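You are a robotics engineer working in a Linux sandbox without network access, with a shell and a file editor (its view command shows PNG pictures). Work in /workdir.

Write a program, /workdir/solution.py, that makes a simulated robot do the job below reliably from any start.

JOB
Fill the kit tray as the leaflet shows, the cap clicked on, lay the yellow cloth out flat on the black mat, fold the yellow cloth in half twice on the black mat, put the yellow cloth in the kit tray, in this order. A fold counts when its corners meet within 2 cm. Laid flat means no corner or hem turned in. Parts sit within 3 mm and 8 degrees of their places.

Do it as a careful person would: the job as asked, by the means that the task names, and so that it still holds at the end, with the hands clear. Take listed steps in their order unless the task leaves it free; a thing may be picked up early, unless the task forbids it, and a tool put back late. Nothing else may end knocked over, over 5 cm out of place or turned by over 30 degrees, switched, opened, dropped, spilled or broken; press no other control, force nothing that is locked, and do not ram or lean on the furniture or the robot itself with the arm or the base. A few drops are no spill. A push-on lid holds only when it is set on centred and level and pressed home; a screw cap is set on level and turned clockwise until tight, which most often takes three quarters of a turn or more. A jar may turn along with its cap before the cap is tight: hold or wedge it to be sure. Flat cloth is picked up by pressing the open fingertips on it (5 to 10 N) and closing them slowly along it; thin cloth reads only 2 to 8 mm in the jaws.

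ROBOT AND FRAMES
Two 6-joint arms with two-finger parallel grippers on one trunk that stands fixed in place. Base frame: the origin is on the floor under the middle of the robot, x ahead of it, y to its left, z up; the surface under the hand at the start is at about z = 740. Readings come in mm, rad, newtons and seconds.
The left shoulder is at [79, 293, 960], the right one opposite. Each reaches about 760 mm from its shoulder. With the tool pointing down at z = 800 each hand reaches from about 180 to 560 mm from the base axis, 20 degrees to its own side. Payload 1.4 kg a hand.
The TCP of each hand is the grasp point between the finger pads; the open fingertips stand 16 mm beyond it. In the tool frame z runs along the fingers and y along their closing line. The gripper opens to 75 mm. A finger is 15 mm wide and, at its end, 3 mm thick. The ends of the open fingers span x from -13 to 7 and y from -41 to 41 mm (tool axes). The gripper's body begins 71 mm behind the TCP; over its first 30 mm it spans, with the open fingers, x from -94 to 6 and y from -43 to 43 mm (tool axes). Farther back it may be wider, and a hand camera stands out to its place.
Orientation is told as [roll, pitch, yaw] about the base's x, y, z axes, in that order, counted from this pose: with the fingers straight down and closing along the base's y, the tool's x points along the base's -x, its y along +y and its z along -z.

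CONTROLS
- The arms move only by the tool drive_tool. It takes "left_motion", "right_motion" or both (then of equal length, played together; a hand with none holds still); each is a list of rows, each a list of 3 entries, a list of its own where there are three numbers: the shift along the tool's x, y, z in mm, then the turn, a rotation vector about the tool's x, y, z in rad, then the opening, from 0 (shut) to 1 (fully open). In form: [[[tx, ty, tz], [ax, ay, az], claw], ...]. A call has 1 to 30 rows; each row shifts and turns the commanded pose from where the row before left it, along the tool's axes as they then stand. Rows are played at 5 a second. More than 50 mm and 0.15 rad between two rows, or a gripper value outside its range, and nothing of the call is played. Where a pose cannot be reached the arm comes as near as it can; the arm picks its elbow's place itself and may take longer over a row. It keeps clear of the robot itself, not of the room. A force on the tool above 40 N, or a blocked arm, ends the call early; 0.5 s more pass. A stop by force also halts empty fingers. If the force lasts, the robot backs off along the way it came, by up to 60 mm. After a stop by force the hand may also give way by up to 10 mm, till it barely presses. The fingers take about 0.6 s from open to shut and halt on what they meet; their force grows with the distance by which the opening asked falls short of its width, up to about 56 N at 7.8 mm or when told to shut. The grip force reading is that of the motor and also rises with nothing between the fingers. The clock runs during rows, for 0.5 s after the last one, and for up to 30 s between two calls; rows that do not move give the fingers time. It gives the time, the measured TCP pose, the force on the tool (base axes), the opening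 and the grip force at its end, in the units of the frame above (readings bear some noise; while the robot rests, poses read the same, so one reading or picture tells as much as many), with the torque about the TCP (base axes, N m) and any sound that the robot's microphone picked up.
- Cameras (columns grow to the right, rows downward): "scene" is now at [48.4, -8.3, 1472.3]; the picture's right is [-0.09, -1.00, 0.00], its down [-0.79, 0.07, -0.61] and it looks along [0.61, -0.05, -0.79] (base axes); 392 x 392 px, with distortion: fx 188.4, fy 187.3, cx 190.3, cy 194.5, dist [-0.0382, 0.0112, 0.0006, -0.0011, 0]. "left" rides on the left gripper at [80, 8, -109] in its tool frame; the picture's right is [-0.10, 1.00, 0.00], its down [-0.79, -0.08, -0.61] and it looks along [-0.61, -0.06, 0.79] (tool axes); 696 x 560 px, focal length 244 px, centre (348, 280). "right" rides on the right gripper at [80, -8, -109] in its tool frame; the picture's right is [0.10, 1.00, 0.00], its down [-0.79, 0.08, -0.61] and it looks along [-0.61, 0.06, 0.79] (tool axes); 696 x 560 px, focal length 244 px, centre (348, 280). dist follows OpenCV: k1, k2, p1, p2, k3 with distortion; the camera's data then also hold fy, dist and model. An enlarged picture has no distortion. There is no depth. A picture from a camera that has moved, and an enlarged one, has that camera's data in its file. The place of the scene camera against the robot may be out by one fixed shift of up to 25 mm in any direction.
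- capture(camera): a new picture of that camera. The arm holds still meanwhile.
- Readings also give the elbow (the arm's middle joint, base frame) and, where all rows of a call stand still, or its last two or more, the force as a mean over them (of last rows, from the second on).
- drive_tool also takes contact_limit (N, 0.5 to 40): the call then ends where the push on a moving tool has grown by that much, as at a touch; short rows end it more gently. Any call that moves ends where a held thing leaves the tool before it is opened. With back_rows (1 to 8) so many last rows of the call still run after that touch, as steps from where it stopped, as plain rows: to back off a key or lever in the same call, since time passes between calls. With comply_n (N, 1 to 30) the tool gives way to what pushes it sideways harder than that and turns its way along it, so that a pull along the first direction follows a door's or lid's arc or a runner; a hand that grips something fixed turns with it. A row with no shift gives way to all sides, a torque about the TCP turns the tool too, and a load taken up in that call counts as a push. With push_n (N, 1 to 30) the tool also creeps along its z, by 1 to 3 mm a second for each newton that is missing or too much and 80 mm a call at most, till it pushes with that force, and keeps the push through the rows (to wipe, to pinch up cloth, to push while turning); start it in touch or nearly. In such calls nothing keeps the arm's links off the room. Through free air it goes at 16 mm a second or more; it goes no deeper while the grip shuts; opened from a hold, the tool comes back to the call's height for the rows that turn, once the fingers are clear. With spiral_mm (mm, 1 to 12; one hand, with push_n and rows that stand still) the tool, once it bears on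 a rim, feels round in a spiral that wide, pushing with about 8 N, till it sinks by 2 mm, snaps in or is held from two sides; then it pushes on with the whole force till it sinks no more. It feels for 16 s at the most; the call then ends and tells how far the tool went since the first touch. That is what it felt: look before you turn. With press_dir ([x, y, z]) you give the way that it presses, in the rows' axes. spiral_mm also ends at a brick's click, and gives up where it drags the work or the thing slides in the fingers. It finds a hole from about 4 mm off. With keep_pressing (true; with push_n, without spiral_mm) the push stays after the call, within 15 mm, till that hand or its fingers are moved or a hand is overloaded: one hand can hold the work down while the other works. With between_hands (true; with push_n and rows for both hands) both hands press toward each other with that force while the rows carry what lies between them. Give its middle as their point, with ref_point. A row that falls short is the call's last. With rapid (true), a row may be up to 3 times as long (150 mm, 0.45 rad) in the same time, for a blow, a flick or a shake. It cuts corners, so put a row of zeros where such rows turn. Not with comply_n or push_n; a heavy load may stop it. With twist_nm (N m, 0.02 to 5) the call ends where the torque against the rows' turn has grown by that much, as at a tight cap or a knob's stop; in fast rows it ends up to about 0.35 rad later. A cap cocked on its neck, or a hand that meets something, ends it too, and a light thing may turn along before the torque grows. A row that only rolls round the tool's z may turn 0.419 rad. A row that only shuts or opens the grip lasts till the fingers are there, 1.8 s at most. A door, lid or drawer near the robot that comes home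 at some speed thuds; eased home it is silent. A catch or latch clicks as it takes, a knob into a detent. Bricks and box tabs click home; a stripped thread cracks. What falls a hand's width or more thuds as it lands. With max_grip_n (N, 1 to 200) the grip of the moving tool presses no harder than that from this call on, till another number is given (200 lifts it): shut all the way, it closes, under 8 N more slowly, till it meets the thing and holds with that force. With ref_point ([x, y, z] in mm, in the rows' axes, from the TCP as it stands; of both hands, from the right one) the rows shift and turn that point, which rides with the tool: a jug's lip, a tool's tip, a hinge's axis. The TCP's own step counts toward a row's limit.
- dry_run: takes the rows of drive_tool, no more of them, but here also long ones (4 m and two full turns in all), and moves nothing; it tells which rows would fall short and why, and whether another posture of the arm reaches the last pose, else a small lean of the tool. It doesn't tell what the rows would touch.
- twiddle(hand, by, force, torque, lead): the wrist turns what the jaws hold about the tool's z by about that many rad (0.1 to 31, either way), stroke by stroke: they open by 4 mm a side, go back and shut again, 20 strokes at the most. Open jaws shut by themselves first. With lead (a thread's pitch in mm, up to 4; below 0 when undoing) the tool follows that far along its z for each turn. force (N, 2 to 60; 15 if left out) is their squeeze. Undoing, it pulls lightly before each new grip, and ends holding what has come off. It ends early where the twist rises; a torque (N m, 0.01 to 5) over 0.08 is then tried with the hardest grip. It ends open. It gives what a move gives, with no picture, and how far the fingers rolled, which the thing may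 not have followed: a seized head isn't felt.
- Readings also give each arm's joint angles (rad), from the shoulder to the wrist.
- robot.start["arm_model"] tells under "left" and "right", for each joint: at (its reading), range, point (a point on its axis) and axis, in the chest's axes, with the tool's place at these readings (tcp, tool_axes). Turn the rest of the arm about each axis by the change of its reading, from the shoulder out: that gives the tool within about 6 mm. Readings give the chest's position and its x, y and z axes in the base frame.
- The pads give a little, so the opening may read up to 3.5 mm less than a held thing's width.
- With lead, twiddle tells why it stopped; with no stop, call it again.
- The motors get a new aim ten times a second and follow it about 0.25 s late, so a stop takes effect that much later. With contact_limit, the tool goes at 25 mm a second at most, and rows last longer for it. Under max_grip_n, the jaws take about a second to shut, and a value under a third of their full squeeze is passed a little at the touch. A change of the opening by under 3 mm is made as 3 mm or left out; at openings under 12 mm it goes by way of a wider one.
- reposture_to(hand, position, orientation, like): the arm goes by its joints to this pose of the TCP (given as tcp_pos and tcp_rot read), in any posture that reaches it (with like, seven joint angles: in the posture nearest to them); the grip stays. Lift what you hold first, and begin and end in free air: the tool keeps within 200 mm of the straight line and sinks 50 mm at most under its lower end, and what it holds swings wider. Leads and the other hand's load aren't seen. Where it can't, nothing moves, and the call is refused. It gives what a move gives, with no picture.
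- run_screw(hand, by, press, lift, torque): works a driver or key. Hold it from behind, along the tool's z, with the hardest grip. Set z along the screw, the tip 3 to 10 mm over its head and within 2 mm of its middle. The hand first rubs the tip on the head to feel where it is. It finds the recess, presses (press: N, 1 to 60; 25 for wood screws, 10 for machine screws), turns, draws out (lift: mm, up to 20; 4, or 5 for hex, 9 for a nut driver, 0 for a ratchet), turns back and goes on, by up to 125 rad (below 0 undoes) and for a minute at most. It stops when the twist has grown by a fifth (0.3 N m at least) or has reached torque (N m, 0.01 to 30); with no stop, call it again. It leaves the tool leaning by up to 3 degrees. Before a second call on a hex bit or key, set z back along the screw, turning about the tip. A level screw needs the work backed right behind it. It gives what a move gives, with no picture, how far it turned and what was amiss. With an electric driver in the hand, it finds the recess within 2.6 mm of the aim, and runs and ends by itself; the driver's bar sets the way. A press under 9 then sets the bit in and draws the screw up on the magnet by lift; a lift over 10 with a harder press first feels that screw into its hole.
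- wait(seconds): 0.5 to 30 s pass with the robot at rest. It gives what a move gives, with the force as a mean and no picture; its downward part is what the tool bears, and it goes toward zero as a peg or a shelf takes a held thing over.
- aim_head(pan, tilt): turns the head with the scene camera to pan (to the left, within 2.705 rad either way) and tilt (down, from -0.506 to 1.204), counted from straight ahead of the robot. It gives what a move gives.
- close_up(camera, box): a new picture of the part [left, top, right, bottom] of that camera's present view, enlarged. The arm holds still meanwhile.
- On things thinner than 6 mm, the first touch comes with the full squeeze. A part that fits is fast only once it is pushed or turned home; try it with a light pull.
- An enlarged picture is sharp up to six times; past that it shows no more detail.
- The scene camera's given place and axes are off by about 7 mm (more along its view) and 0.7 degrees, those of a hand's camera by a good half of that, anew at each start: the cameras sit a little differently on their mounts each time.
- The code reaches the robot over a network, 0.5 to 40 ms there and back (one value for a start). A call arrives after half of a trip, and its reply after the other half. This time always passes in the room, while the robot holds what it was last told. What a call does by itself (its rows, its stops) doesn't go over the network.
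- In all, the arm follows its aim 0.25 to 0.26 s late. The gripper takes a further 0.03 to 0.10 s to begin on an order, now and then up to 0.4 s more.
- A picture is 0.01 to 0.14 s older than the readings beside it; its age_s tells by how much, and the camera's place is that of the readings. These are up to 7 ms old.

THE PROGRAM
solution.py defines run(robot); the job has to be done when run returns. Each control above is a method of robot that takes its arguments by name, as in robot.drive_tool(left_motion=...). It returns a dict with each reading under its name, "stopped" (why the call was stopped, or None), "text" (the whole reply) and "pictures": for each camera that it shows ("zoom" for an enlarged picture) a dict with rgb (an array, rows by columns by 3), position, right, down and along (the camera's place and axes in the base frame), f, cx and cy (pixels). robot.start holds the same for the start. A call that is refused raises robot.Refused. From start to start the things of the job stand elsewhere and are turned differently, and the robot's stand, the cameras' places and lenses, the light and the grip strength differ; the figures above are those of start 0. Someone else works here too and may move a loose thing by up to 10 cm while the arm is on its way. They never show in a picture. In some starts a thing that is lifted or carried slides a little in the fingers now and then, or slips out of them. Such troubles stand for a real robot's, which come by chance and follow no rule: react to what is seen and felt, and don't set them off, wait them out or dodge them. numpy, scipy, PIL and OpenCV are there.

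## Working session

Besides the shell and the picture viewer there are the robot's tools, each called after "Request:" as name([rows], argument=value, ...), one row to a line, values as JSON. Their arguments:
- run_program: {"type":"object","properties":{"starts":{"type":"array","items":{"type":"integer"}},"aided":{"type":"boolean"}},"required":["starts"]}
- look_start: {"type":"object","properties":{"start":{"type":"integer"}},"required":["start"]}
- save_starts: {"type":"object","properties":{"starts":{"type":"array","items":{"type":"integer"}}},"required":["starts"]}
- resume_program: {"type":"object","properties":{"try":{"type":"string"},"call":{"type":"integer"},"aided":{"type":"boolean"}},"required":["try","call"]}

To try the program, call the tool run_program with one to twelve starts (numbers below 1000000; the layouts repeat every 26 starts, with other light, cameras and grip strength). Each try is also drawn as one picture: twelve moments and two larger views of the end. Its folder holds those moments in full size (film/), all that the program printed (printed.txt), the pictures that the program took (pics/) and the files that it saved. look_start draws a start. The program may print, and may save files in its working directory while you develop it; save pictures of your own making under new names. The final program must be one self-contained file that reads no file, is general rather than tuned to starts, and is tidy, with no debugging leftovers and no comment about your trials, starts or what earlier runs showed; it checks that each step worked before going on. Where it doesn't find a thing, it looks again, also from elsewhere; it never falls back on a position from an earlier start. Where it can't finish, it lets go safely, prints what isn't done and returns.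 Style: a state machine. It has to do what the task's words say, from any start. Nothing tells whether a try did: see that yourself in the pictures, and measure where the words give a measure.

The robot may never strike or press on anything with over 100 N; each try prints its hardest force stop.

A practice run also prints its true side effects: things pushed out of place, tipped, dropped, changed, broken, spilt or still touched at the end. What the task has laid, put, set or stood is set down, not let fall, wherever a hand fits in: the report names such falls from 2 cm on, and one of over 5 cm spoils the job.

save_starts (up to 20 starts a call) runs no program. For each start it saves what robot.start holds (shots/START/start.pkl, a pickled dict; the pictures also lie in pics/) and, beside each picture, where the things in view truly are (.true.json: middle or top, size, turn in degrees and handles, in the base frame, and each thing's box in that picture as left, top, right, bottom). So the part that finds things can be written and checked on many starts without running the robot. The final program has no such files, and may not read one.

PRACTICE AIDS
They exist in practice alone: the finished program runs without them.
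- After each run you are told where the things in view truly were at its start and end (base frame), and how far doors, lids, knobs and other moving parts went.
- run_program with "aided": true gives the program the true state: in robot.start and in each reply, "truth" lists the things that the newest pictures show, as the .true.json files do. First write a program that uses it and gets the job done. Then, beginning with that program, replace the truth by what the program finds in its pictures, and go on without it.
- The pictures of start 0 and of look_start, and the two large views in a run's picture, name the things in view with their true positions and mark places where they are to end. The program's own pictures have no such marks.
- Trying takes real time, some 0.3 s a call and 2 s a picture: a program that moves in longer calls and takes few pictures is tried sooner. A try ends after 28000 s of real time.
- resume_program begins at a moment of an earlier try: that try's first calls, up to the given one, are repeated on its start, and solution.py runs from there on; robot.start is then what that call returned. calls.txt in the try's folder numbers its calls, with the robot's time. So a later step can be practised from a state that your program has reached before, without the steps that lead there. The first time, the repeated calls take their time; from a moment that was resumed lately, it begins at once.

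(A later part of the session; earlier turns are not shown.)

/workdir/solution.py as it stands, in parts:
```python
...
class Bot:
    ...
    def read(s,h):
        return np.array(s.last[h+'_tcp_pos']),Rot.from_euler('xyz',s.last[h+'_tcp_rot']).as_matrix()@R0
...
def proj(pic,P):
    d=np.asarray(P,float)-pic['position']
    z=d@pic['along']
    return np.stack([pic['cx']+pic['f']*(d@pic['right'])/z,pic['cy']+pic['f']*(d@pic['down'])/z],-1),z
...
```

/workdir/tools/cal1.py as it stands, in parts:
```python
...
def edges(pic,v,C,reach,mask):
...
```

View /workdir/view/a.png

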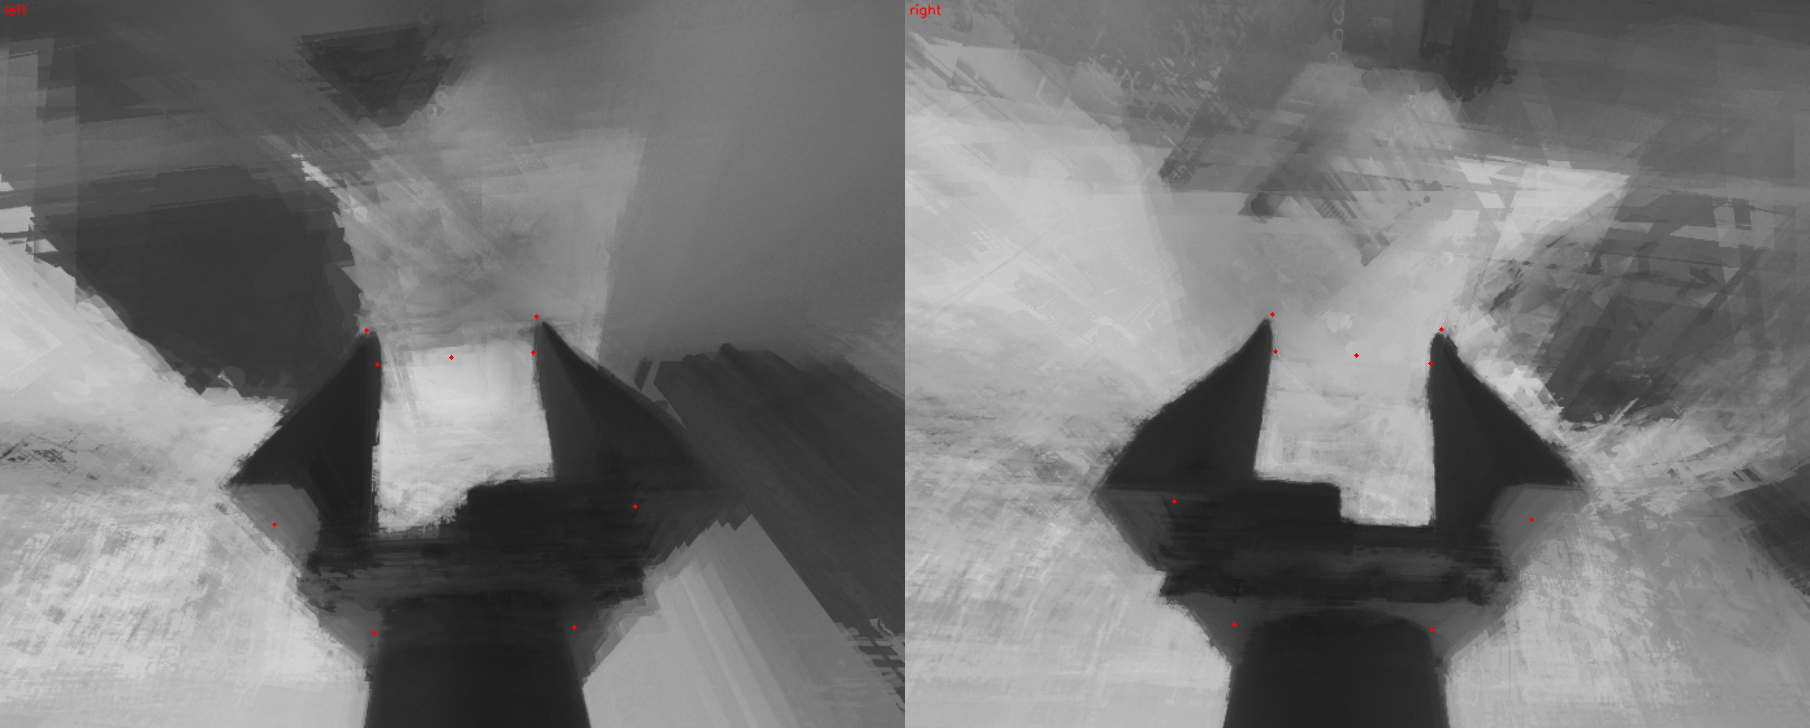

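```bash
mkdir -p /workdir/src; cd /workdir; cat > src/00_head.py <<'E'
"""Pack the screen care kit: parts into the foam, cap on, cloth flat, folded twice, into the tray.

Lengths are in mm and angles in rad. The world frame is the base frame as the scene camera first
sees the mat in it; both arms and all cameras are calibrated against the mat's edges.
"""
import itertools

import cv2
import numpy as np
from scipy import ndimage, optimize
from scipy.spatial.transform import Rotation

HANDS = ("left", "right")
TABLE_Z = 740.0
UP = np.array([0.0, 0.0, 1.0])
TOOL_DOWN = np.diag([-1.0, 1.0, -1.0])
FULL_GAP = 75.0
TIP = 16.0                                  # the fingertips stand this far beyond the TCP
MAT_HALF = np.array([155.0, 175.0])         # along the bench's depth and width


class Trouble(Exception):
    """A step could not be done."""

E
cat > src/10_geometry.py <<'E'

# ---------------------------------------------------------------- geometry

def rot(vector):
    return cv2.Rodrigues(np.asarray(vector, float))[0]


def rotvec(matrix):
    return Rotation.from_matrix(matrix).as_rotvec()


def rot_z(angle):
    return rot([0.0, 0.0, angle])


def norm(v):
    return np.linalg.norm(v, axis=-1)


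def unit(v):
    v = np.asarray(v, float)
    return v / np.maximum(norm(v), 1e-9)[..., None]


def wrap(angle):
    return (angle + np.pi) % (2 * np.pi) - np.pi


def heading(v):
    return float(np.arctan2(v[1], v[0]))


def towards(angle):
    return np.stack([np.cos(angle), np.sin(angle)], -1)


def left_of(v):
    v = np.asarray(v, float)
    return np.stack([-v[..., 1], v[..., 0]], -1)


def cross2(a, b):
    return a[..., 0] * b[..., 1] - a[..., 1] * b[..., 0]


def at(xy, height=0.0):
    """The points at a height above the table over xy."""
    xy = np.asarray(xy, float)[..., :2]
    z = TABLE_Z + np.asarray(height, float)
    shape = np.broadcast_shapes(xy.shape[:-1], z.shape)
    return np.concatenate([np.broadcast_to(xy, shape + (2,)), np.broadcast_to(z, shape)[..., None]], -1)


def hand_axes(yaw, tilt=0.0, roll=0.0):
    """Tool axes for fingers that lean by tilt from straight down towards the heading yaw."""
    return rot_z(yaw) @ rot([0, -tilt, 0]) @ rot([roll, 0, 0]) @ TOOL_DOWN


def box_corners(half):
    return np.array([[1, 1], [-1, 1], [-1, -1], [1, -1]]) * np.asarray(half, float)


class Frame:
    """A place and a heading on the table."""

    def __init__(self, xy, yaw):
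        self.xy, self.yaw = np.array(xy, float), float(yaw)
        self.axes = np.array([towards(yaw), left_of(towards(yaw))])

    def world(self, local):
        return self.xy + np.asarray(local, float) @ self.axes

    def local(self, xy):
        return (np.asarray(xy, float)[..., :2] - self.xy) @ self.axes.T


def polygon_samples(corners, count, margin=0.03):
    """Points along the sides of a counter-clockwise polygon, with their outward normals."""
    share = np.linspace(margin, 1 - margin, count)[:, None]
    sides = list(zip(corners, np.roll(corners, -1, 0)))
    points = np.vstack([a + (b - a) * share for a, b in sides])
    normals = np.repeat([-left_of(unit(b - a)) for a, b in sides], count, 0)
    return points, normals


# ---------------------------------------------------------------- pictures

class View:
    """A picture with its camera's pose, and a mask of what the robot hides in it."""

    def __init__(self, picture):
        self.rgb = np.asarray(picture["rgb"], np.float32)
        self.gray = self.rgb.mean(2)
        self.f = float(picture["f"])
        self.centre = np.array([picture["cx"], picture["cy"]]) - 0.5
        self.position = np.array(picture["position"], float)
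        axes = np.array([picture["right"], picture["down"], picture["along"]], float).T
        self.axes = Rotation.from_matrix(axes).as_matrix()
        self.hidden = np.zeros(self.gray.shape, np.uint8)

    def project(self, points, pose=None):
        position, axes = pose or (self.position, self.axes)
        local = (np.asarray(points, float) - position) @ axes
        return self.centre + self.f * local[..., :2] / np.maximum(local[..., 2:], 1.0)

    def rays(self, pixels):
        flat = (np.asarray(pixels, float) - self.centre) / self.f
        return unit(np.concatenate([flat, np.ones_like(flat[..., :1])], -1) @ self.axes.T)

    def on_table(self, pixels, height=0.0):
        rays = self.rays(pixels)
        length = (TABLE_Z + height - self.position[2]) / np.minimum(rays[..., 2], -1e-3)
        return (self.position + rays * length[..., None])[..., :2]

    def sees(self, pixels, border=2):
        rows, columns = self.gray.shape
        u, v = np.rint(np.moveaxis(np.clip(pixels, -9, 9999), -1, 0)).astype(int)
        inside = (u >= border) & (v >= border) & (u < columns - border) & (v < rows - border)
        return inside & (self.hidden[np.clip(v, 0, rows - 1), np.clip(u, 0, columns - 1)] == 0)

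    def hide(self, points, margin=0):
        """Mask the convex hull of these points."""
        pixels = np.clip(self.project(points), -4000, 4000)
        hull = cv2.convexHull(np.rint(pixels).astype(np.int32))
        cv2.fillConvexPoly(self.hidden, hull, 1)
        if margin >= 1:
            cv2.polylines(self.hidden, [hull], True, 1, int(2 * margin))


def sample(image, pixels):
    """Bilinear values of an image at pixels of any shape."""
    pixels = np.asarray(pixels, np.float32)
    flat = pixels.reshape(-1, 2)
    padded = np.zeros((-(-max(len(flat), 1) // 512) * 512, 2), np.float32)
    padded[:len(flat)] = np.clip(flat, -9, 9999)
    values = cv2.remap(image, padded.reshape(-1, 512, 2), None, cv2.INTER_LINEAR,
                       borderMode=cv2.BORDER_REPLICATE)
    return values.reshape((-1,) + image.shape[2:])[:len(flat)].reshape(pixels.shape[:-1] + image.shape[2:])


def pixel_normals(view, points, outward, pose=None):
    """Pixels of contour points that lie level, and the contour's outward normals in the picture."""
    pixels = view.project(points, pose)
    flat = np.zeros_like(points)
    flat[:, :2] = left_of(outward)
    normals = left_of(unit(view.project(points + flat, pose) - pixels))
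    flat[:, :2] = outward
    side = np.sign(np.sum(normals * (view.project(points + flat, pose) - pixels), -1))
    return pixels, normals * side[:, None]


def find_steps(image, pixels, normals, reach, accept):
    """Where the image rises most along each normal; accept(inner, outer) picks the steps that count."""
    span = 6
    offsets = np.arange(-reach - span / 2, reach + span / 2 + 0.1, 0.5)
    profile = sample(image, pixels[:, None] + offsets[:, None] * normals[:, None])
    inner, outer = profile[:, :-2 * span], profile[:, 2 * span:]
    slope = ndimage.gaussian_filter1d(profile, 1.5, axis=1, order=1)[:, span:-span]
    slope = slope * accept(inner, outer) / (1 + (offsets[span:-span] / (1.5 * reach)) ** 2)
    best = slope.argmax(1)
    rows = np.arange(len(best))
    window = profile[rows[:, None], best[:, None] + np.arange(2 * span + 1)]
    rise = np.maximum(window[:, -1:] - window[:, :1], 1e-6)
    below = np.clip((window[:, -1:] - window) / rise, 0, 1).sum(1) - 0.5
    return pixels + (offsets[best] + 0.5 * below)[:, None] * normals, slope[rows, best] > 0


def dark_to_light(inner, outer):
    return (inner < 0.68 * outer) & (outer - inner > 20) & (inner < 115)


def robust_fit(misfit, start, sigma, scale, steps=3, noise=1.0):
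    """Gauss-Newton fit with Cauchy weights and a prior round zero; also gives the data's information."""
    x, sigma = np.array(start, float), np.asarray(sigma, float)
    information = np.zeros((len(x), len(x)))
    for _ in range(steps):
        error = misfit(x)
        slope = np.array([(misfit(x + d) - error) / d.sum() for d in np.diag(sigma * 1e-3)]).T
        weighted = slope.T / (1 + (error / scale) ** 2) / noise ** 2
        information = weighted @ slope
        x -= np.linalg.solve(information + np.diag(sigma ** -2.0), weighted @ error + x / sigma ** 2)
    return x, information


def shifted(pose, twist):
    return pose[0] + twist[:3], rot(twist[3:]) @ pose[1]


def twist_between(start, end):
    return np.r_[end[0] - start[0], cv2.Rodrigues(end[1] @ start[1].T)[0].ravel()]


def fit_to_mat(view, mat, slack, guess=None):
    """The camera pose in which the mat's edges fit the picture, its information, and how well they fit."""
    outline, outward = polygon_samples(mat.world(box_corners(MAT_HALF)), 50)
    points, pose = at(outline), (view.position, view.axes)
    twist = np.zeros(6) if guess is None else guess
    sigma = np.r_[[300.0] * 3, [1.0] * 3] * slack
    reach = slack * view.f * 1.5
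    while True:
        reach = max(reach, 2.5)
        pixels, normals = pixel_normals(view, points, outward, shifted(pose, twist))
        hits, good = find_steps(view.gray, pixels, normals, reach, dark_to_light)
        good &= view.sees(pixels, 4) & view.sees(hits, 4)

        def misfit(x):
            return np.sum((view.project(points[good], shifted(pose, x)) - hits[good]) * normals[good], -1)

        twist, information = robust_fit(misfit, twist, sigma, reach / 7, noise=0.5)
        if reach <= 2.5:
            fitting = np.zeros(len(points), bool)
            fitting[good] = np.abs(misfit(twist)) < 0.7
            return shifted(pose, twist), information, fitting.reshape(4, -1).sum(1)
        reach /= 2


def find_mat(view):
    """The mat's frame from one picture: x runs away from the robot across the bench."""
    cell = 4.0
    grid = np.stack(np.meshgrid(np.arange(-60, 900, cell), np.arange(-800, 800, cell), indexing="ij"), -1)
    pixels = view.project(at(grid))
    shade = np.log(sample(view.gray, pixels) + 5)
    seen = view.sees(pixels)
    if seen.sum() < 5000:
        return None
    light = np.percentile(shade[seen], 85)
    darkness = (np.clip((light - shade - 0.6) / 0.25, -1, 1) * seen).astype(np.float32)
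    offsets = np.stack(np.meshgrid(*[np.arange(-64, 65) * cell] * 2, indexing="ij"), -1)
    best = (-np.inf, None)
    for yaw in np.radians(np.arange(-90, 90, 2)):
        beyond = (np.abs(Frame([0, 0], yaw).local(offsets)) - MAT_HALF).max(-1)
        bands = [(beyond < 0, 0.5), ((beyond > -14) & (beyond < 0), 0.5), ((beyond > 0) & (beyond < 14), -1.0)]
        kernel = sum(band * weight / band.sum() for band, weight in bands).astype(np.float32)
        score = cv2.filter2D(darkness, -1, kernel, borderType=cv2.BORDER_CONSTANT)
        index = np.unravel_index(score.argmax(), score.shape)
        if score[index] > best[0]:
            best = (score[index], Frame(grid[index], yaw))
    return best[1] if best[0] > 0.9 else None

E
cat > src/20_arm.py <<'E'

# ---------------------------------------------------------------- one arm

class Arm:
    """An arm's kinematics, with the errors of its readings as they are learnt from pictures."""

    # Joint offsets, give of the joints under the hand's weight, the arm's mount, the camera's mount.
    USUAL = np.r_[np.zeros(6), 0, 0.02, 0.03, 0.11, 0.11, 0, np.zeros(12)]
    SPREAD = np.r_[0.015, 0.015, 0.025, 0.05, 0.03, 0.07, 1e-4, 0.015, 0.02, 0.04, 0.05, 0.03,
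                   20, 20, 8, 0.015, 0.02, 0.02, 5, 4, 5, 0.008, 0.008, 0.008]
    PLAY = np.r_[[0.8] * 3, [0.002] * 3]

    def __init__(self, name, start):
        model = start["arm_model"][name]
        self.name, self.side = name, 1 if name == "left" else -1
        self.joints = [i for i, axis in enumerate(model["axis"]) if any(axis)]
        chest = np.array(start["chest position"], float)
        self.axis = unit(np.array(model["axis"])[self.joints])
        self.point = np.array(model["point"])[self.joints] + chest
        self.home = np.array(model["at"])[self.joints]
        self.limits = np.array(model["range"])[self.joints]
        self.rest = (np.array(model["tcp"]) + chest, Rotation.from_matrix(np.array(model["tool_axes"]).T).as_matrix())
        self.base = self.point[0, :2]
        self.error = self.USUAL.copy()
        self.doubt = np.diag(self.SPREAD ** 2)
        self.sightings, self.tip_rays = [], None
        self.q = self.home.copy()
        self.update(start)
        view = View(start["pictures"][name])
        position, axes = self.reading
        self.mount = (axes.T @ (view.position - position), axes.T @ view.axes)
        self.aim = self.command = self.reading
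        self.aim_q = self.q.copy()
        self.claw = self.gap / FULL_GAP

    def update(self, reply):
        name = self.name
        axes = Rotation.from_euler("xyz", reply[name + "_tcp_rot"]).as_matrix() @ TOOL_DOWN
        self.reading = (np.array(reply[name + "_tcp_pos"], float), axes)
        self.q = self.solve(self.reading, np.array(reply[name + "_joint angles"])[self.joints], self.chain)[0]
        self.gap = float(reply[name + "_finger_gap"])
        self.force = np.array(reply[name + "_contact_force"], float)

    def chain(self, q):
        """TCP, tool axes, joint axes and joint points as the robot itself reckons them."""
        turn, shift = np.eye(3), np.zeros(3)
        axes, points = np.empty((6, 3)), np.empty((6, 3))
        for i, angle in enumerate(q - self.home):
            axes[i], points[i] = turn @ self.axis[i], turn @ self.point[i] + shift
            turn = turn @ rot(self.axis[i] * angle)
            shift = points[i] - turn @ self.point[i]
        return turn @ self.rest[0] + shift, turn @ self.rest[1], axes, points

    def levers(self, q):
        position, tool, axes, points = self.chain(q)
        arms = (position + tool @ [-25, 0, -130] - points) / 1000
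        return axes[:, 1] * arms[:, 0] - axes[:, 0] * arms[:, 1]

    def true_chain(self, q):
        """The same in the world, where they truly are."""
        e = self.error
        position, tool, axes, points = self.chain(q + e[:6] + e[6:12] * self.levers(q))
        turn, pivot = rot(e[15:18]), self.point[0]
        return (turn @ (position - pivot) + pivot + e[12:15], turn @ tool, axes @ turn.T,
                (points - pivot) @ turn.T + pivot + e[12:15])

    def solve(self, pose, q, chain):
        """Joint angles near q for a pose, and whether they reach it."""
        weight = np.array([1, 1, 1, 200, 200, 200.0])
        for _ in range(25):
            position, tool, axes, points = chain(q)
            miss = twist_between((position, tool), pose) * weight
            if np.abs(miss).max() < 0.05:
                return q, True
            slope = np.vstack([np.cross(axes, position - points).T, axes.T]) * weight[:, None]
            step = np.linalg.solve(slope.T @ slope + 20 * np.eye(6), slope.T @ miss)
            moved = np.clip(q + step / max(1, np.abs(step).max() / 0.5), *self.limits.T)
            if np.abs(moved - q).max() < 2e-4:
                return moved, np.abs(miss).max() < 0.3
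            q = moved
        return q, False

    def reach(self, pose, margin=0.06, near=None):
        """Joint readings that truly give this pose with room to spare, or None."""
        if near is None:
            near = self.home.copy()
            swing = heading(pose[0][:2] - self.base) - heading(self.point[2, :2] - self.base)
            near[0] += wrap(swing) * self.axis[0, 2]
            near[1:] = 0.3, 1.5, 1.1, 1.57, 0.0
        q, reached = self.solve(pose, near, self.true_chain)
        return q if reached and self.room(q) >= margin else None

    def room(self, q):
        """How far the joints are from their ends, and the elbow from being stretched."""
        ends = np.minimum(q - self.limits[:, 0], self.limits[:, 1] - q)
        return min(ends.min(), q[2] - 0.3)

    @property
    def pose(self):
        return self.true_chain(self.q)[:2]

    @property
    def goal(self):
        """Where the hand was last sent."""
        return self.true_chain(self.aim_q)[:2]

    @property
    def camera_mount(self):
        return shifted(self.mount, self.error[18:])

    def camera(self, pose):
        position, axes = self.camera_mount
        return pose[0] + pose[1] @ position, pose[1] @ axes

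    def joints_in(self, view):
        """The joint readings at which a picture of this hand's camera was taken."""
        axes = view.axes @ self.mount[1].T
        return self.solve((view.position - axes @ self.mount[0], axes), self.q, self.chain)[0]

    def camera_slope(self, q):
        """The camera's pose, and how it changes with each of the errors."""
        position, tool, axes, points = self.true_chain(q)
        camera = self.camera((position, tool))
        joints = np.vstack([np.cross(axes, camera[0] - points).T, axes.T])
        base = np.eye(6)
        base[:3, 3:] = np.cross(np.eye(3), camera[0] - points[0]).T
        return camera, np.hstack([joints, joints * self.levers(q), base, np.kron(np.eye(2), tool)])

    def slack(self, q):
        """About how far, as an angle, the camera may be from where it is reckoned."""
        slope = self.camera_slope(q)[1]
        spread = np.sqrt(np.diag(slope @ self.doubt @ slope.T) + self.PLAY ** 2)
        return max(norm(spread[:3]) / 300, norm(spread[3:]))

    def learn(self, q, camera, information):
        play = np.diag(self.PLAY ** 2)
        self.sightings.append((q, camera, np.linalg.solve(np.eye(6) + information @ play, information)))
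        self.refit()

    def refit(self):
        for _ in range(3):
            normal = np.diag(self.SPREAD ** -2.0)
            pull = normal @ (self.USUAL - self.error)
            for q, camera, information in self.sightings:
                reckoned, slope = self.camera_slope(q)
                miss = twist_between(reckoned, camera)
                weighted = slope.T @ information / (1 + miss @ information @ miss / 30)
                normal, pull = normal + weighted @ slope, pull + weighted @ miss
            if self.tip_rays is not None:
                miss = self.tip_misfit(self.error[18:])
                slope = np.zeros((len(miss), len(self.error)))
                slope[:, 18:] = np.array([(self.tip_misfit(self.error[18:] + d) - miss) / 1e-4
                                          for d in np.eye(6) * 1e-4]).T
                normal, pull = normal + slope.T @ slope, pull - slope.T @ miss
            self.doubt = np.linalg.inv(normal)
            self.error = self.error + self.doubt @ pull

    def tip_misfit(self, twist):
        position, axes = shifted(self.mount, twist)
        local = (np.array([[6.0, -38.7, TIP], [6.0, 38.7, TIP]]) - position) @ axes
        return (local[:, :2] / local[:, 2:] - self.tip_rays).ravel() / 0.001

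    def fingers(self, gap):
        """Corner points, in the tool's axes, of the two fingers and of the gripper's body."""
        finger = np.array([[6, 0, TIP], [6, 3, TIP], [-13, 0, TIP], [-13, 3, TIP],
                           [8, 0, -62], [8, 20, -62], [-50, 0, -62], [-50, 20, -62]]) + [0, gap / 2, 0]
        body = np.array(list(itertools.product([8, -94], [-58, 58], [-62, -135])), float)
        return finger, finger * [1, -1, 1], body

    def outline(self, pose, gap=FULL_GAP):
        """Points on the fingers, the gripper's body and the camera, in the world."""
        camera = self.mount[0] + np.array(list(itertools.product([-22, 22], repeat=3)))
        return pose[0] + np.vstack(self.fingers(gap) + (camera,)) @ pose[1].T

    def hulls(self):
        """Point sets whose convex hulls cover the whole arm as it stands."""
        position, tool, _, points = self.true_chain(self.q)
        cube = np.array(list(itertools.product([-1, 1], repeat=3)), float)
        hulls = [position + part @ tool.T for part in self.fingers(self.gap)]
        mount = position + tool @ [-10, 0, -125]
        links = [(points[0], points[1], 50), (points[1], points[2], 42), (points[2], points[3], 50),
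                 (points[3], points[4], 42), (points[4], position + tool @ [-44, 0, -100], 32),
                 (mount, position + tool @ self.mount[0], 20)]
        return hulls + [np.vstack([a + cube * size, b + cube * size]) for a, b, size in links]

E
cat > src/30_rig.py <<'E'

# ---------------------------------------------------------------- both arms and the cameras

class Rig:
    """Moves the arms to true poses and takes pictures whose camera poses are true."""

    def __init__(self, robot):
        self.robot = robot
        self.arms = [Arm(name, robot.start) for name in HANDS]
        self.left, self.right = self.arms
        self.reply = robot.start
        self.mat = None
        self.scene = robot.start["pictures"]["scene"]
        self.scene_error = np.zeros(6)

    def other(self, arm):
        return self.right if arm is self.left else self.left

    def heard(self, reply):
        self.reply = reply
        for arm in self.arms:
            arm.update(reply)
        return reply

    def play(self, paths, claws=None, **options):
        """Drive along paths of joint readings of equal length; True if the call ran to its end."""
        count = len(next(iter(paths.values())))
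        for first in range(0, count, 30):
            motions = {}
            for arm, path in paths.items():
                claw = np.broadcast_to((claws or {}).get(arm, arm.claw), count)
                motions[arm.name + "_motion"] = self.rows(arm, path[first:first + 30], claw[first:first + 30])
            reply = self.heard(self.robot.drive_tool(**motions, **options))
            if reply["stopped"] or "push_n" in options or "comply_n" in options:
                for arm in paths:
                    self.rest_here(arm)
            if reply["stopped"]:
                return False
        return True

    @staticmethod
    def rest_here(arm):
        arm.aim = arm.command = arm.reading
        arm.aim_q = arm.q.copy()

    @staticmethod
    def rows(arm, path, claws):
        """Rows for drive_tool; the command keeps the lead on the aim that it has been given."""
        lead, rows = twist_between(arm.aim, arm.command), []
        for q, claw in zip(path, claws):
            arm.aim, arm.aim_q = arm.chain(q)[:2], q
            (position, axes), arm.command = arm.command, shifted(arm.aim, lead)
            arm.claw = float(np.clip(claw, 0, 1))
            rows.append([(axes.T @ (arm.command[0] - position)).tolist(),
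                         rotvec(axes.T @ arm.command[1]).tolist(), arm.claw])
        return rows

    @staticmethod
    def joint_path(arm, poses):
        q, path = arm.aim_q, []
        for pose in poses:
            q = arm.reach(pose, -0.25, q)
            if q is None:
                raise Trouble(f"the {arm.name} hand cannot reach {np.round(pose[0])}")
            path.append(q)
        return path

    def move(self, goals, step=20.0, claws=None, **options):
        """Move hands in straight lines through their lists of poses, in step with each other."""
        poses = {arm: [] for arm in goals}
        starts = {arm: arm.goal for arm in goals}
        for ends in zip(*goals.values()):
            twists = {arm: twist_between(starts[arm], end) for arm, end in zip(goals, ends)}
            count = max(max(norm(t[:3]) / step, norm(t[3:]) / min(0.13, step / 150)) for t in twists.values())
            count = max(int(np.ceil(count)), 1)
            for arm, end in zip(goals, ends):
                poses[arm] += [shifted(starts[arm], twists[arm] * (i + 1) / count) for i in range(count)]
                starts[arm] = end
        return self.play({arm: self.joint_path(arm, poses[arm]) for arm in goals}, claws, **options)

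    def line(self, arm, *poses, step=20.0, claw=None, **options):
        return self.move({arm: poses}, step, None if claw is None else {arm: claw}, **options)

    def shift(self, arm, offset, **options):
        position, axes = arm.goal
        return self.line(arm, (position + offset, axes), **options)

    def grip(self, claws, rows=4, **options):
        return self.play({arm: [arm.aim_q] * rows for arm in claws}, claws, **options)

    def settle(self, *arms, within=0.6):
        """Lead the commands on until friction no longer keeps the hands off their aims."""
        for _ in range(5):
            misses = {arm: twist_between(arm.reading, arm.aim) for arm in arms}
            motions = {}
            for arm, miss in misses.items():
                if norm(miss[:3]) > within or norm(miss[3:]) > within / 60:
                    miss = miss / max(1, norm(miss[:3]) / 25, norm(miss[3:]) / 0.1)
                    (position, axes), arm.command = arm.command, shifted(arm.command, miss)
                    motions[arm.name + "_motion"] = [[(axes.T @ miss[:3]).tolist(), (axes.T @ miss[3:]).tolist(),
                                                      arm.claw]]
            if not motions:
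                return
            if self.heard(self.robot.drive_tool(**motions))["stopped"]:
                for arm in arms:
                    self.rest_here(arm)
                return

    def swing_path(self, arm, start, end, step):
        """A path by the joints that sinks no lower than the line between its ends."""
        heights = [arm.true_chain(q)[0][2] for q in (start, end)]
        for count in itertools.count(1):
            path = [start + (end - start) * i / count for i in range(count + 1)]
            poses = [arm.chain(q)[:2] for q in path]
            twists = np.array([twist_between(a, b) for a, b in zip(poses, poses[1:])])
            if norm(twists[:, :3]).max() < step and norm(twists[:, 3:]).max() < 0.125:
                break
        for i in range(1, count):
            position, axes = arm.true_chain(path[i])[:2]
            lack = heights[0] + (heights[1] - heights[0]) * i / count - position[2]
            raised = arm.reach((position + UP * lack, axes), -0.25, path[i]) if lack > 0 else None
            path[i] = path[i] if raised is None else raised
        return path[1:]

    def swing(self, goals, step=40.0, claws=None):
        """Take hands through free air to joint readings."""
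        paths = {arm: self.swing_path(arm, arm.aim_q, q, step) for arm, q in goals.items()}
        count = max(map(len, paths.values()))
        if not self.play({arm: path + path[-1:] * (count - len(path)) for arm, path in paths.items()}, claws):
            raise Trouble("an arm was stopped on its way: " + str(self.reply["stopped"]))

    def park(self, *arms):
        """Swing the arms out to their sides, high above the bench."""
        goals = {}
        for arm in arms:
            out = arm.side * 1.15
            goals[arm] = arm.reach((at(arm.base + 250 * towards(out), 270), hand_axes(out)))
        self.swing(goals)

    def hand_view(self, arm, box=None, learn=True):
        if box is None:
            view = View(self.robot.capture(camera=arm.name)["pictures"][arm.name])
        else:
            view = View(self.robot.close_up(camera=arm.name, box=[int(v) for v in box])["pictures"]["zoom"])
        q = arm.joints_in(view)
        view.hand = arm.true_chain(q)[:2]
        view.position, view.axes = arm.camera(view.hand)
        for part in arm.fingers(arm.gap):
            view.hide(view.hand[0] + part @ view.hand[1].T, view.f * (0.05 if arm.tip_rays is None else 0.012))
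        if learn and self.learn_from(arm, q, view):
            view.hand = arm.true_chain(q)[:2]
            view.position, view.axes = arm.camera(view.hand)
        return view

    def learn_from(self, arm, q, view):
        """Improve the arm's calibration by the mat's edges in a picture."""
        slack = 2 * arm.slack(q)
        guesses = [None]
        if slack > 0.05:
            guesses += [np.r_[0, 0, 0, turn] for turn in np.vstack([np.eye(3), -np.eye(3)]) * slack / 3]
        fits = [fit_to_mat(view, self.mat, min(slack, 0.08), guess) for guess in guesses]
        camera, information, counts = max(fits, key=lambda fit: fit[2].sum())
        enough = np.sum(counts >= 10) >= 3 and counts.sum() >= 80 if slack > 0.05 else counts.sum() >= 25
        if enough:
            arm.learn(q, camera, information)
        return enough

    def aim_head(self, xy):
        offset = at(xy) - self.scene["position"]
        self.heard(self.robot.aim_head(pan=heading(offset), tilt=float(np.arctan2(-offset[2], norm(offset[:2])))))
        self.scene = self.robot.capture(camera="scene")["pictures"]["scene"]

    def scene_view(self, points=None):
        """An undistorted picture of the scene camera, enlarged round these points."""
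        whole = View(self.scene)
        size = np.array(whole.gray.shape[::-1])
        box = np.r_[0, 0, size]
        if points is not None:
            pixels = whole.project(points, shifted((whole.position, whole.axes), self.scene_error))
            half = np.clip(np.ptp(pixels, axis=0).max() / 2 + 2, size.min() / 12, size.min() / 2)
            middle = np.clip((pixels.min(0) + pixels.max(0)) / 2, half, size - half)
            box = np.r_[middle - half, middle + half]
        view = View(self.robot.close_up(camera="scene", box=[int(round(v)) for v in box])["pictures"]["zoom"])
        view.position, view.axes = shifted((view.position, view.axes), self.scene_error)
        for arm in self.arms:
            for hull in arm.hulls():
                view.hide(hull)
        view.hide(self.shelf(12))
        return view

    def shelf(self, margin=0):
        """Corners of the beam that carries the two arms."""
        shift = np.mean([arm.error[12:15] for arm in self.arms], 0)
        top = self.left.point[0, 2] - 20
        return shift + np.array(list(itertools.product([-120, 125 + margin], [-410, 410], [top - 60, top])))

    def locate_mat(self):
        """Find the mat with the scene camera and calibrate that camera on it."""
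        for spot in ([430, 0], [430, 250], [430, -250]):
            self.aim_head(spot)
            self.mat = find_mat(self.scene_view(at(Frame(spot, 0).world(box_corners([330, 560])))))
            if self.mat is None:
                continue
            self.aim_head(self.mat.world([80, 60]))
            view = self.scene_view(at(self.mat.world(box_corners(MAT_HALF + 50))))
            camera, _, counts = fit_to_mat(view, self.mat, 0.02)
            if np.sum(counts >= 10) >= 3:
                self.scene_error = twist_between((view.position, view.axes), camera)
                return
        raise Trouble("the black mat was not found")

    def survey_poses(self, arm, count):
        """Joint readings, as unlike as can be, from which the hand's camera sees much of the mat."""
        generator = np.random.default_rng(0)
        outline = at(polygon_samples(self.mat.world(box_corners(MAT_HALF)), 8)[0])
        candidates = []
        for _ in range(4000):
            xy = arm.base + generator.uniform(230, 620) * towards(
                heading(self.mat.xy - arm.base) + generator.uniform(-0.9, 0.9))
            yaw = heading(xy - arm.base) + generator.uniform(-1.4, 1.4)
            pose = (at(xy, generator.uniform(150, 300)),
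                    hand_axes(yaw, generator.uniform(-0.3, 0.8), generator.uniform(-0.45, 0.45)))
            position, axes = arm.camera(pose)
            local = (outline - position) @ axes
            u, v = (local[:, :2] / np.maximum(local[:, 2:], 1)).T
            seen = (np.abs(u) < 1.25) & (v > -1.0) & (v < np.where(np.abs(u) < 0.6, 0.0, 0.3))
            hand = arm.outline(pose)
            if (seen.reshape(4, -1).sum(1).min() < 3 or seen.sum() < 22 or hand[:, 2].min() < TABLE_Z + 130
                    or hand[:, 0].min() < 190 or self.mat.local(hand)[:, 0].max() > 300):
                continue
            q = arm.reach(pose, 0.15)
            if q is not None:
                candidates.append((q, arm.camera_slope(q)[1] / arm.PLAY[:, None]))
            if len(candidates) >= 90:
                break
        normal, chosen = np.linalg.inv(arm.doubt), []
        while candidates and len(chosen) < count:
            gains = [np.linalg.slogdet(normal + slope.T @ slope)[1] for _, slope in candidates]
            q, slope = candidates.pop(int(np.argmax(gains)))
            normal = normal + slope.T @ slope
            chosen.append(q)
        return chosen

    def calibrate(self, arm):
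        """Look at the mat from several postures; gives the pictures, with their true camera poses."""
        poses, views, brightest = self.survey_poses(arm, 7), [], None
        while poses:
            q = poses.pop(int(np.argmin([np.abs(q - arm.aim_q).max() for q in poses])))
            self.swing({arm: q})
            views.append((arm.q.copy(), self.hand_view(arm)))
            if arm.tip_rays is None:
                zoom = self.hand_view(arm, [248, 190, 448, 350], learn=False)
                brightest = zoom.gray if brightest is None else np.maximum(brightest, zoom.gray)
                arm.tip_rays = fingertip_rays(brightest, zoom)
        if len(arm.sightings) < 4 or arm.tip_rays is None:
            return []
        arm.refit()
        for q, view in views:
            view.position, view.axes = arm.camera(arm.true_chain(q)[:2])
            view.position, view.axes = fit_to_mat(view, self.mat, 0.01)[0]
        return [view for _, view in views]


def fingertip_rays(gray, view):
    """Directions, in the camera's axes, of the two fingertips where they stand before a light ground."""
    gray = cv2.GaussianBlur(gray, (0, 0), 1.0)
    rows, columns = gray.shape
    dark = np.percentile(gray[-rows // 5:], 10)
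    light = np.percentile(gray, 75)
    labels = ndimage.label(gray < dark + 0.45 * (light - dark))[0]
    rays, size = [], int(0.04 * view.f)
    for column in (columns // 10, columns - columns // 10):
        label = labels[rows * 3 // 4, column]
        half = slice(0, columns // 2) if column < columns // 2 else slice(columns // 2, columns)
        v, u = np.nonzero(labels[:, half] == label)
        if label == 0 or v.min() < size:
            return None
        u, top = u + half.start, v.min()
        point = (v < top + 0.008 * view.f)
        if np.ptp(u[v < top + size]) > 1.3 * size:
            return None
        middle = int(u[point].mean())
        if gray[top - size:top - 4, middle - size // 2:middle + size // 2].min() < dark + 0.6 * (light - dark):
            return None
        rays.append((np.array([u[point].mean(), top - 0.5]) - view.centre) / view.f)
    rays = np.array(rays)
    plausible = abs(rays[1, 0] - rays[0, 0] - 0.535) < 0.07 and np.abs(rays.mean(0) - [0, -0.125]).max() < 0.1
    return rays if plausible else None

E
cat > dev/dbg.py <<'E'

import pickle, time, os
np.set_printoptions(linewidth=200, suppress=True, precision=2)
_LOG = []
def log(*a):
    with open('log.txt', 'a') as f:
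        print(*a, file=f)
def save_state(rig, name, **extra):
    pickle.dump(dict(arms=[dict(a.__dict__) for a in rig.arms], mat=(rig.mat.xy, rig.mat.yaw), scene=rig.scene, scene_error=rig.scene_error, **extra), open(name, 'wb'))
def load_state(robot, name):
    d = pickle.load(open(name, 'rb')); rig = Rig.__new__(Rig); rig.robot = robot; rig.arms = []
    for a in d['arms']:
        arm = Arm.__new__(Arm); arm.__dict__.update(a); rig.arms.append(arm)
    rig.left, rig.right = rig.arms; rig.mat = Frame(*d['mat']); rig.scene = d['scene']; rig.scene_error = d['scene_error']; rig.reply = robot.start
    return rig, d
def vdump(v):
    d = dict(v.__dict__); d['rgb'] = v.rgb.astype(np.uint8); d.pop('gray'); d = {k: x for k, x in d.items() if k in ('rgb','f','centre','position','axes','hidden','hand')}
    return d
def vload(d):
    v = View.__new__(View); v.__dict__.update(d); v.rgb = v.rgb.astype(np.float32); v.gray = v.rgb.mean(2); return v
E
cat > dev/e2.py <<'E'
def run(robot):
    t=time.time();rig=Rig(robot)
    rig.park(*rig.arms)
    rig.locate_mat()
    log('mat',rig.mat.xy,np.degrees(rig.mat.yaw),rig.scene_error,time.time()-t)
    views=[rig.scene_view(at(rig.mat.world([[-200,-300],[-200,520],[380,-300],[380,520]])))]
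    for arm in rig.arms:
        views+=rig.calibrate(arm)
        e=arm.error
        log(arm.name,len(arm.sightings),'off',np.degrees(e[:6]),'sag',e[6:12],'base',e[12:15],np.degrees(e[15:18]),'cam',e[18:21],np.degrees(e[21:]),time.time()-t)
        if arm.tip_rays is not None: log('  tips',arm.tip_misfit(e[18:]))
        log('  res',np.array([norm(twist_between(arm.camera_slope(q)[0],c)[:3]) for q,c,i in arm.sightings]))
        rig.park(arm)
    save_state(rig,'state.pkl',views=[vdump(v) for v in views])
E
cat > b.sh <<'E'
#!/bin/bash
cd /workdir; cat src/*.py "$@" > solution.py; python3 -m py_compile solution.py
E
chmod +x b.sh; ./b.sh dev/dbg.py dev/e2.py
```

```text
(no output)
```

Request:
run_program(starts=[17,16])

```text
start 17: the program ran to its end; ended at 51 s after 52 calls; force stops 0; side effects: none; picture: runs/008_start17/film.png
truly, at the start (base frame, mm): screen spray middle [667.0, 347.0, 784.0], turned -114.0 degrees; dust brush middle [595.0, 169.0, 776.0], turned -62.0 degrees; swab tube middle [460.0, -7.0, 773.0], turned -99.0 degrees; spray cap middle [569.0, 325.0, 753.0], turned -84.0 degrees; yellow cloth middle [308.0, 519.0, 759.0], its own corners [[339.0, 642.0, 743.0], [315.0, 533.0, 741.0], [382.0, 456.0, 741.0], [211.0, 513.0, 741.0]], 31% lying open; black mat top [372.0, 215.0, 740.0], turned -90.0 degrees; kit tray top [495.0, 504.0, 744.0], turned -90.0 degrees; keyboard unit middle [522.0, -447.0, 745.0], turned -88.0 degrees; terminal case middle [585.0, -295.0, 766.0], turned -90.0 degrees; display unit middle [612.0, -447.0, 744.0], turned -92.0 degrees; cell cradle middle [535.0, -570.0, 744.0], turned -90.0 degrees; kit tray middle [495.0, 535.0, 755.0], turned -90.0 degrees; face plate middle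 [585.0, -120.0, 755.0], turned -90.0 degrees; panel rest middle [585.0, -120.0, 746.0], turned -90.0 degrees; thumb nut middle [505.0, -5.0, 745.0], turned -90.0 degrees
truly, at the end (base frame, mm): screen spray middle [667.0, 347.0, 784.0], turned -114.0 degrees; dust brush middle [595.0, 169.0, 776.0], turned -62.0 degrees; swab tube middle [460.0, -7.0, 773.0], turned -99.0 degrees; spray cap middle [569.0, 325.0, 753.0], turned -84.0 degrees; yellow cloth middle [308.0, 519.0, 759.0], its own corners [[339.0, 642.0, 743.0], [315.0, 533.0, 741.0], [382.0, 456.0, 741.0], [211.0, 513.0, 741.0]], 31% lying open; black mat top [372.0, 215.0, 740.0], turned -90.0 degrees; kit tray top [495.0, 504.0, 744.0], turned -90.0 degrees; kit tray middle [495.0, 535.0, 755.0], turned -90.0 degrees; keyboard unit middle [522.0, -447.0, 745.0], turned -88.0 degrees

start 16: the program crashed; ended at 44 s after 51 calls; force stops 0; side effects: none; picture: runs/008_start16/film.png
truly, at the start (base frame, mm): screen spray middle [545.0, -217.0, 784.0], turned -69.0 degrees; dust brush middle [352.0, -346.0, 776.0], turned -124.0 degrees; swab tube middle [483.0, -255.0, 773.0], turned 131.0 degrees; spray cap middle [406.0, -228.0, 753.0], turned -134.0 degrees; yellow cloth middle [486.0, 100.0, 758.0], its own corners [[581.0, 169.0, 742.0], [512.0, 98.0, 741.0], [483.0, -9.0, 741.0], [422.0, 170.0, 741.0]], 32% lying open; black mat top [309.0, -146.0, 740.0], turned -135.0 degrees; kit tray top [600.0, -29.0, 744.0], turned -135.0 degrees; thumb nut middle [247.0, -396.0, 745.0], turned -135.0 degrees; thumb nut middle [284.0, -433.0, 745.0], turned -135.0 degrees; thumb nut middle [321.0, -470.0, 745.0], turned -135.0 degrees; thumb nut middle [358.0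, -506.0, 745.0], turned -135.0 degrees; face plate middle [223.0, -534.0, 755.0], turned -135.0 degrees; panel rest middle [223.0, -534.0, 746.0], turned -135.0 degrees; kit tray middle [622.0, -7.0, 755.0], turned -135.0 degrees; encoder knob middle [339.0, -608.0, 747.0], turned -135.0 degrees; care kit leaflet middle [754.0, -324.0, 873.0], turned -144.0 degrees
truly, at the end (base frame, mm): screen spray middle [545.0, -217.0, 784.0], turned -69.0 degrees; dust brush middle [352.0, -346.0, 776.0], turned -124.0 degrees; swab tube middle [483.0, -255.0, 773.0], turned 131.0 degrees; spray cap middle [406.0, -228.0, 753.0], turned -134.0 degrees; yellow cloth middle [486.0, 100.0, 758.0], its own corners [[581.0, 169.0, 742.0], [512.0, 98.0, 741.0], [483.0, -9.0, 741.0], [422.0, 170.0, 741.0]], 32% lying open; black mat top [309.0, -146.0, 740.0], turned -135.0 degrees; kit tray top [600.0, -29.0, 744.0], turned -135.0 degrees; thumb nut middle [321.0, -470.0, 745.0], turned -135.0 degrees; thumb nut middle [284.0, -433.0, 745.0], turned -135.0 degrees; thumb nut middle [358.0, -506.0, 745.0], turned -135.0 degrees; thumb nut middle [247.0, -396.0, 745.0], turned -135.0 degrees; face plate middle [223.0, -534.0, 755.0], turned -135.0 degrees; panel rest middle [223.0, -534.0, 746.0], turned -135.0 degrees; encoder knob middle [339.0, -608.0, 747.0], turned -135.0 degrees; encoder knob middle [297.0, -651.0, 747.0], turned -135.0 degrees; terminal case middle [99.0, -658.0, 766.0], turned -135.0 degrees
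Traceback (most recent call last):
  File "solution.py", line 770, in run
    rig.park(arm)
    ~~~~~~~~^^^^^
  File "solution.py", line 586, in park
    self.swing(goals)
    ~~~~~~~~~~^^^^^^^
  File "solution.py", line 575, in swing
    paths = {arm: self.swing_path(arm, arm.aim_q, q, step) for arm, q in goals.items()}
                  ~~~~~~~~~~~~~~~^^^^^^^^^^^^^^^^^^^^^^^^^
  File "solution.py", line 559, in swing_path
    heights = [arm.true_chain(q)[0][2] for q in (start, end)]
               ~~~~~~~~~~~~~~^^^
  File "solution.py", line 325, in true_chain
    position, tool, axes, points = self.chain(q + e[:6] + e[6:12] * self.levers(q))
                                              ~~^~~~~~~
TypeError: unsupported operand type(s) for +: 'NoneType' and 'float'
```

```bash
cd /workdir; for d in $(ls -d runs/* | tail -2); do echo $d; cat $d/log.txt; done
```

```text
runs/008_start16
mat [ 328. -144.] -46.0 [ 1.46  1.7   7.52  0.01 -0.   -0.01] 5.918831825256348
left 7 off [ 0.42  0.93 -0.49 -0.91  1.48  0.03] sag [0.   0.02 0.03 0.1  0.13 0.  ] base [22.87  6.02  2.14] [-0.06 -1.14 -0.75] cam [ -0.55   0.39 -10.49] [ 0.1   0.37 -0.01] 26.02131152153015
  res [2.78 0.94 0.45 1.79 1.29 2.62 0.29]
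right 7 off [-0.2   0.24 -0.02 -2.64  1.07  0.7 ] sag [0.   0.02 0.03 0.11 0.13 0.  ] base [7.47 6.85 1.35] [-0.03 -1.1  -0.36] cam [ 3.13 -1.41 -4.04] [-0.58  0.08  0.05] 47.1830108165741
  res [0.27 0.51 0.57 0.16 0.78 0.5  0.64]
runs/008_start17
mat [364. 224.] 0.0 [ 12.56   3.99 -10.26  -0.01   0.01   0.  ] 5.050145626068115
left 7 off [ 0.09 -0.23 -0.19 -1.75  0.95  1.41] sag [0.   0.02 0.03 0.13 0.11 0.01] base [-13.68   9.03   2.41] [-0.18 -0.43 -0.16] cam [-2.68  1.08  3.33] [-0.28  0.16 -0.05] 23.614728689193726
  res [1.43 1.27 1.05 0.64 0.58 1.05 0.87]
right 7 off [ 0.16  0.89 -0.01 -1.06  0.99 -2.55] sag [0.   0.01 0.03 0.12 0.12 0.  ] base [-10.03   8.97  -1.18] [ 0.26 -1.45  0.28] cam [ 2.21 -3.05 -0.53] [ 0.08 -0.11  0.05] 48.475563526153564
  res [2.07 0.47 1.76 0.47 0.63 0.37 2.35]
```

```bash
cd /workdir; python3 - <<'E'
import re
s=open('src/30_rig.py').read()
a=s.index("        goals = {}\n        for arm in arms:\n            out = arm.side"); b=s.index("    def hand_view")
s=s[:a]+"        self.swing({arm: np.array([-1.15, -0.1, 1.8, 1.35, 1.57, 0.0]) for arm in arms})\n\n"+s[b:]
open('src/30_rig.py','w').write(s)
E
./b.sh dev/dbg.py dev/e2.py; cat > tools/v2.py <<'E'
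import sys; sys.path.insert(0,'/workdir')
exec(open('/workdir/solution.py').read())
d=pickle.load(open(sys.argv[1],'rb'));mat=Frame(*d['mat']);ims=[]
for v in [d['views'][i] for i in map(int,sys.argv[2:])]:
    v=vload(v);im=v.rgb.astype(np.uint8).copy()
    k=700/im.shape[0];im=cv2.resize(im,None,fx=k,fy=k,interpolation=cv2.INTER_CUBIC)
    c,_=cv2.findContours(cv2.resize(v.hidden,im.shape[1::-1]),cv2.RETR_LIST,cv2.CHAIN_APPROX_SIMPLE);cv2.drawContours(im,c,-1,(0,255,255),1)
    cv2.polylines(im,[np.int32(((v.project(at(mat.world(box_corners(MAT_HALF))))+.5)*k-.5)*16)],True,(255,0,0),1,cv2.LINE_AA,4);ims.append(im)
cv2.imwrite('/workdir/view/a.png',np.hstack(ims)[...,::-1])
E
python3 tools/v2.py runs/008_start17/state.pkl 0 3
```

```text
Traceback (most recent call last):
  File "/workdir/tools/v2.py", line 4, in <module>
    for v in [d['views'][i] for i in map(int,sys.argv[2:])]:
              ~~~~~~~~~~^^^
IndexError: list index out of range
```

View /workdir/view/a.png

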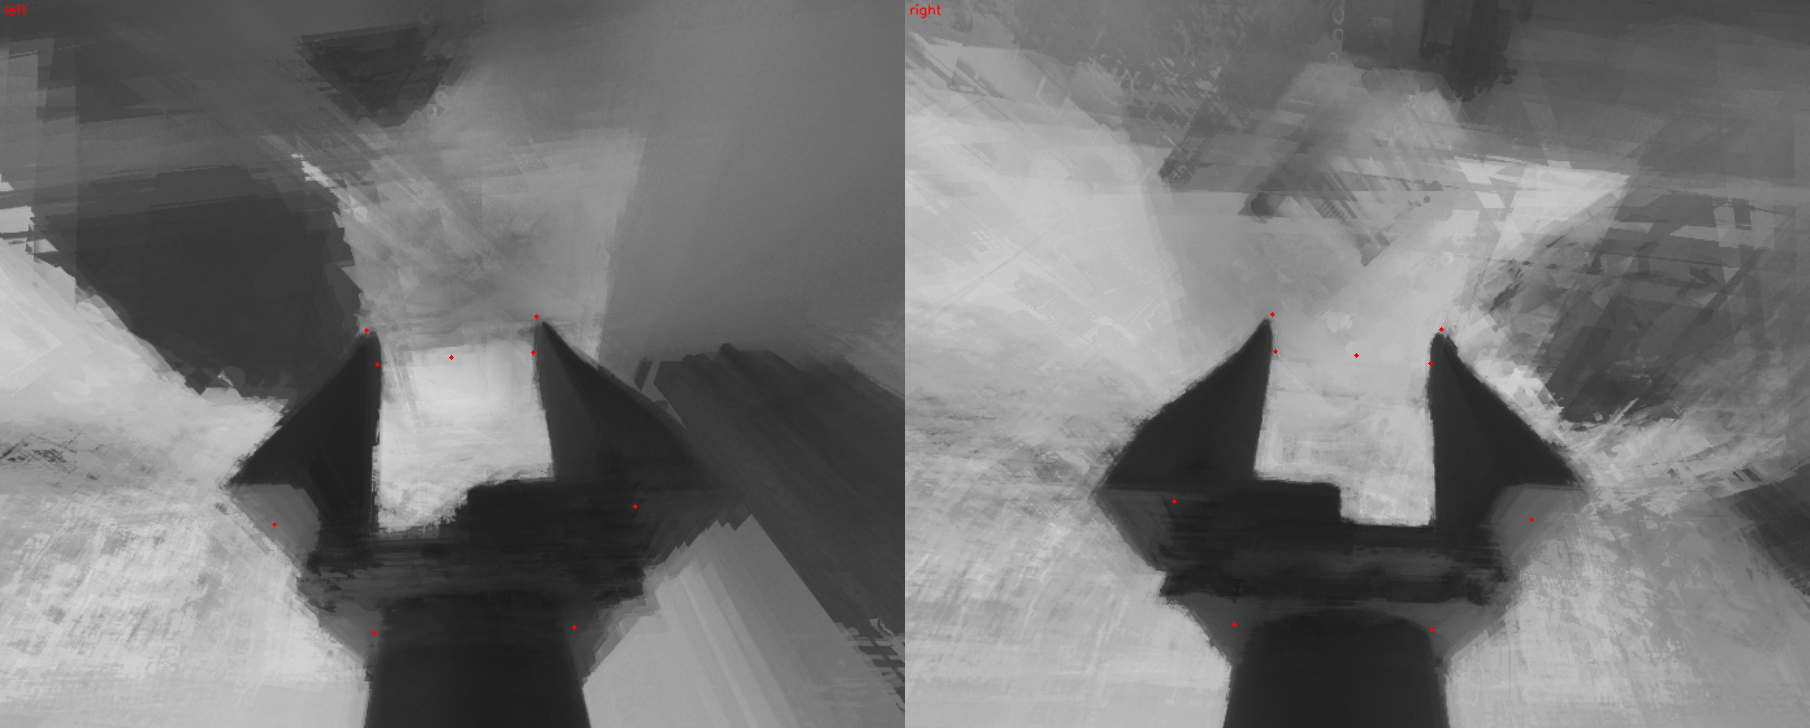

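```bash
cd /workdir; cat > tools/t3.py <<'E'
import sys,glob,json
exec(open('/workdir/solution.py').read())
for run in sys.argv[1:]:
  fs=[f for f in sorted(glob.glob(run+'/pics/*zoom.png')) if cv2.imread(f).shape[1]==696]
  out=[]
  for grp in (fs[:7],fs[7:]):
    b=None
    for f in grp:
        j=json.load(open(f[:-3]+'json'));j['rgb']=cv2.imread(f)[...,::-1];v=View(j)
        b=v.gray if b is None else np.maximum(b,v.gray)
        r=fingertip_rays(b,v);print(None if r is None else (r*1000).ravel().round(1),end=' ')
    print(v.f,v.centre);out.append(b)
cv2.imwrite('view/a.png',cv2.resize(np.hstack(out),None,fx=.6,fy=.6))
E
python3 tools/t3.py runs/008_start17
```

```text
None None None None None None None 848.7 [347.5 314.3]
None None None None None None None 848.7 [347.5 314.3][ WARN:0@0.608] global loadsave.cpp:1063 imwrite_ Unsupported depth image for selected encoder is fallbacked to CV_8U.
```

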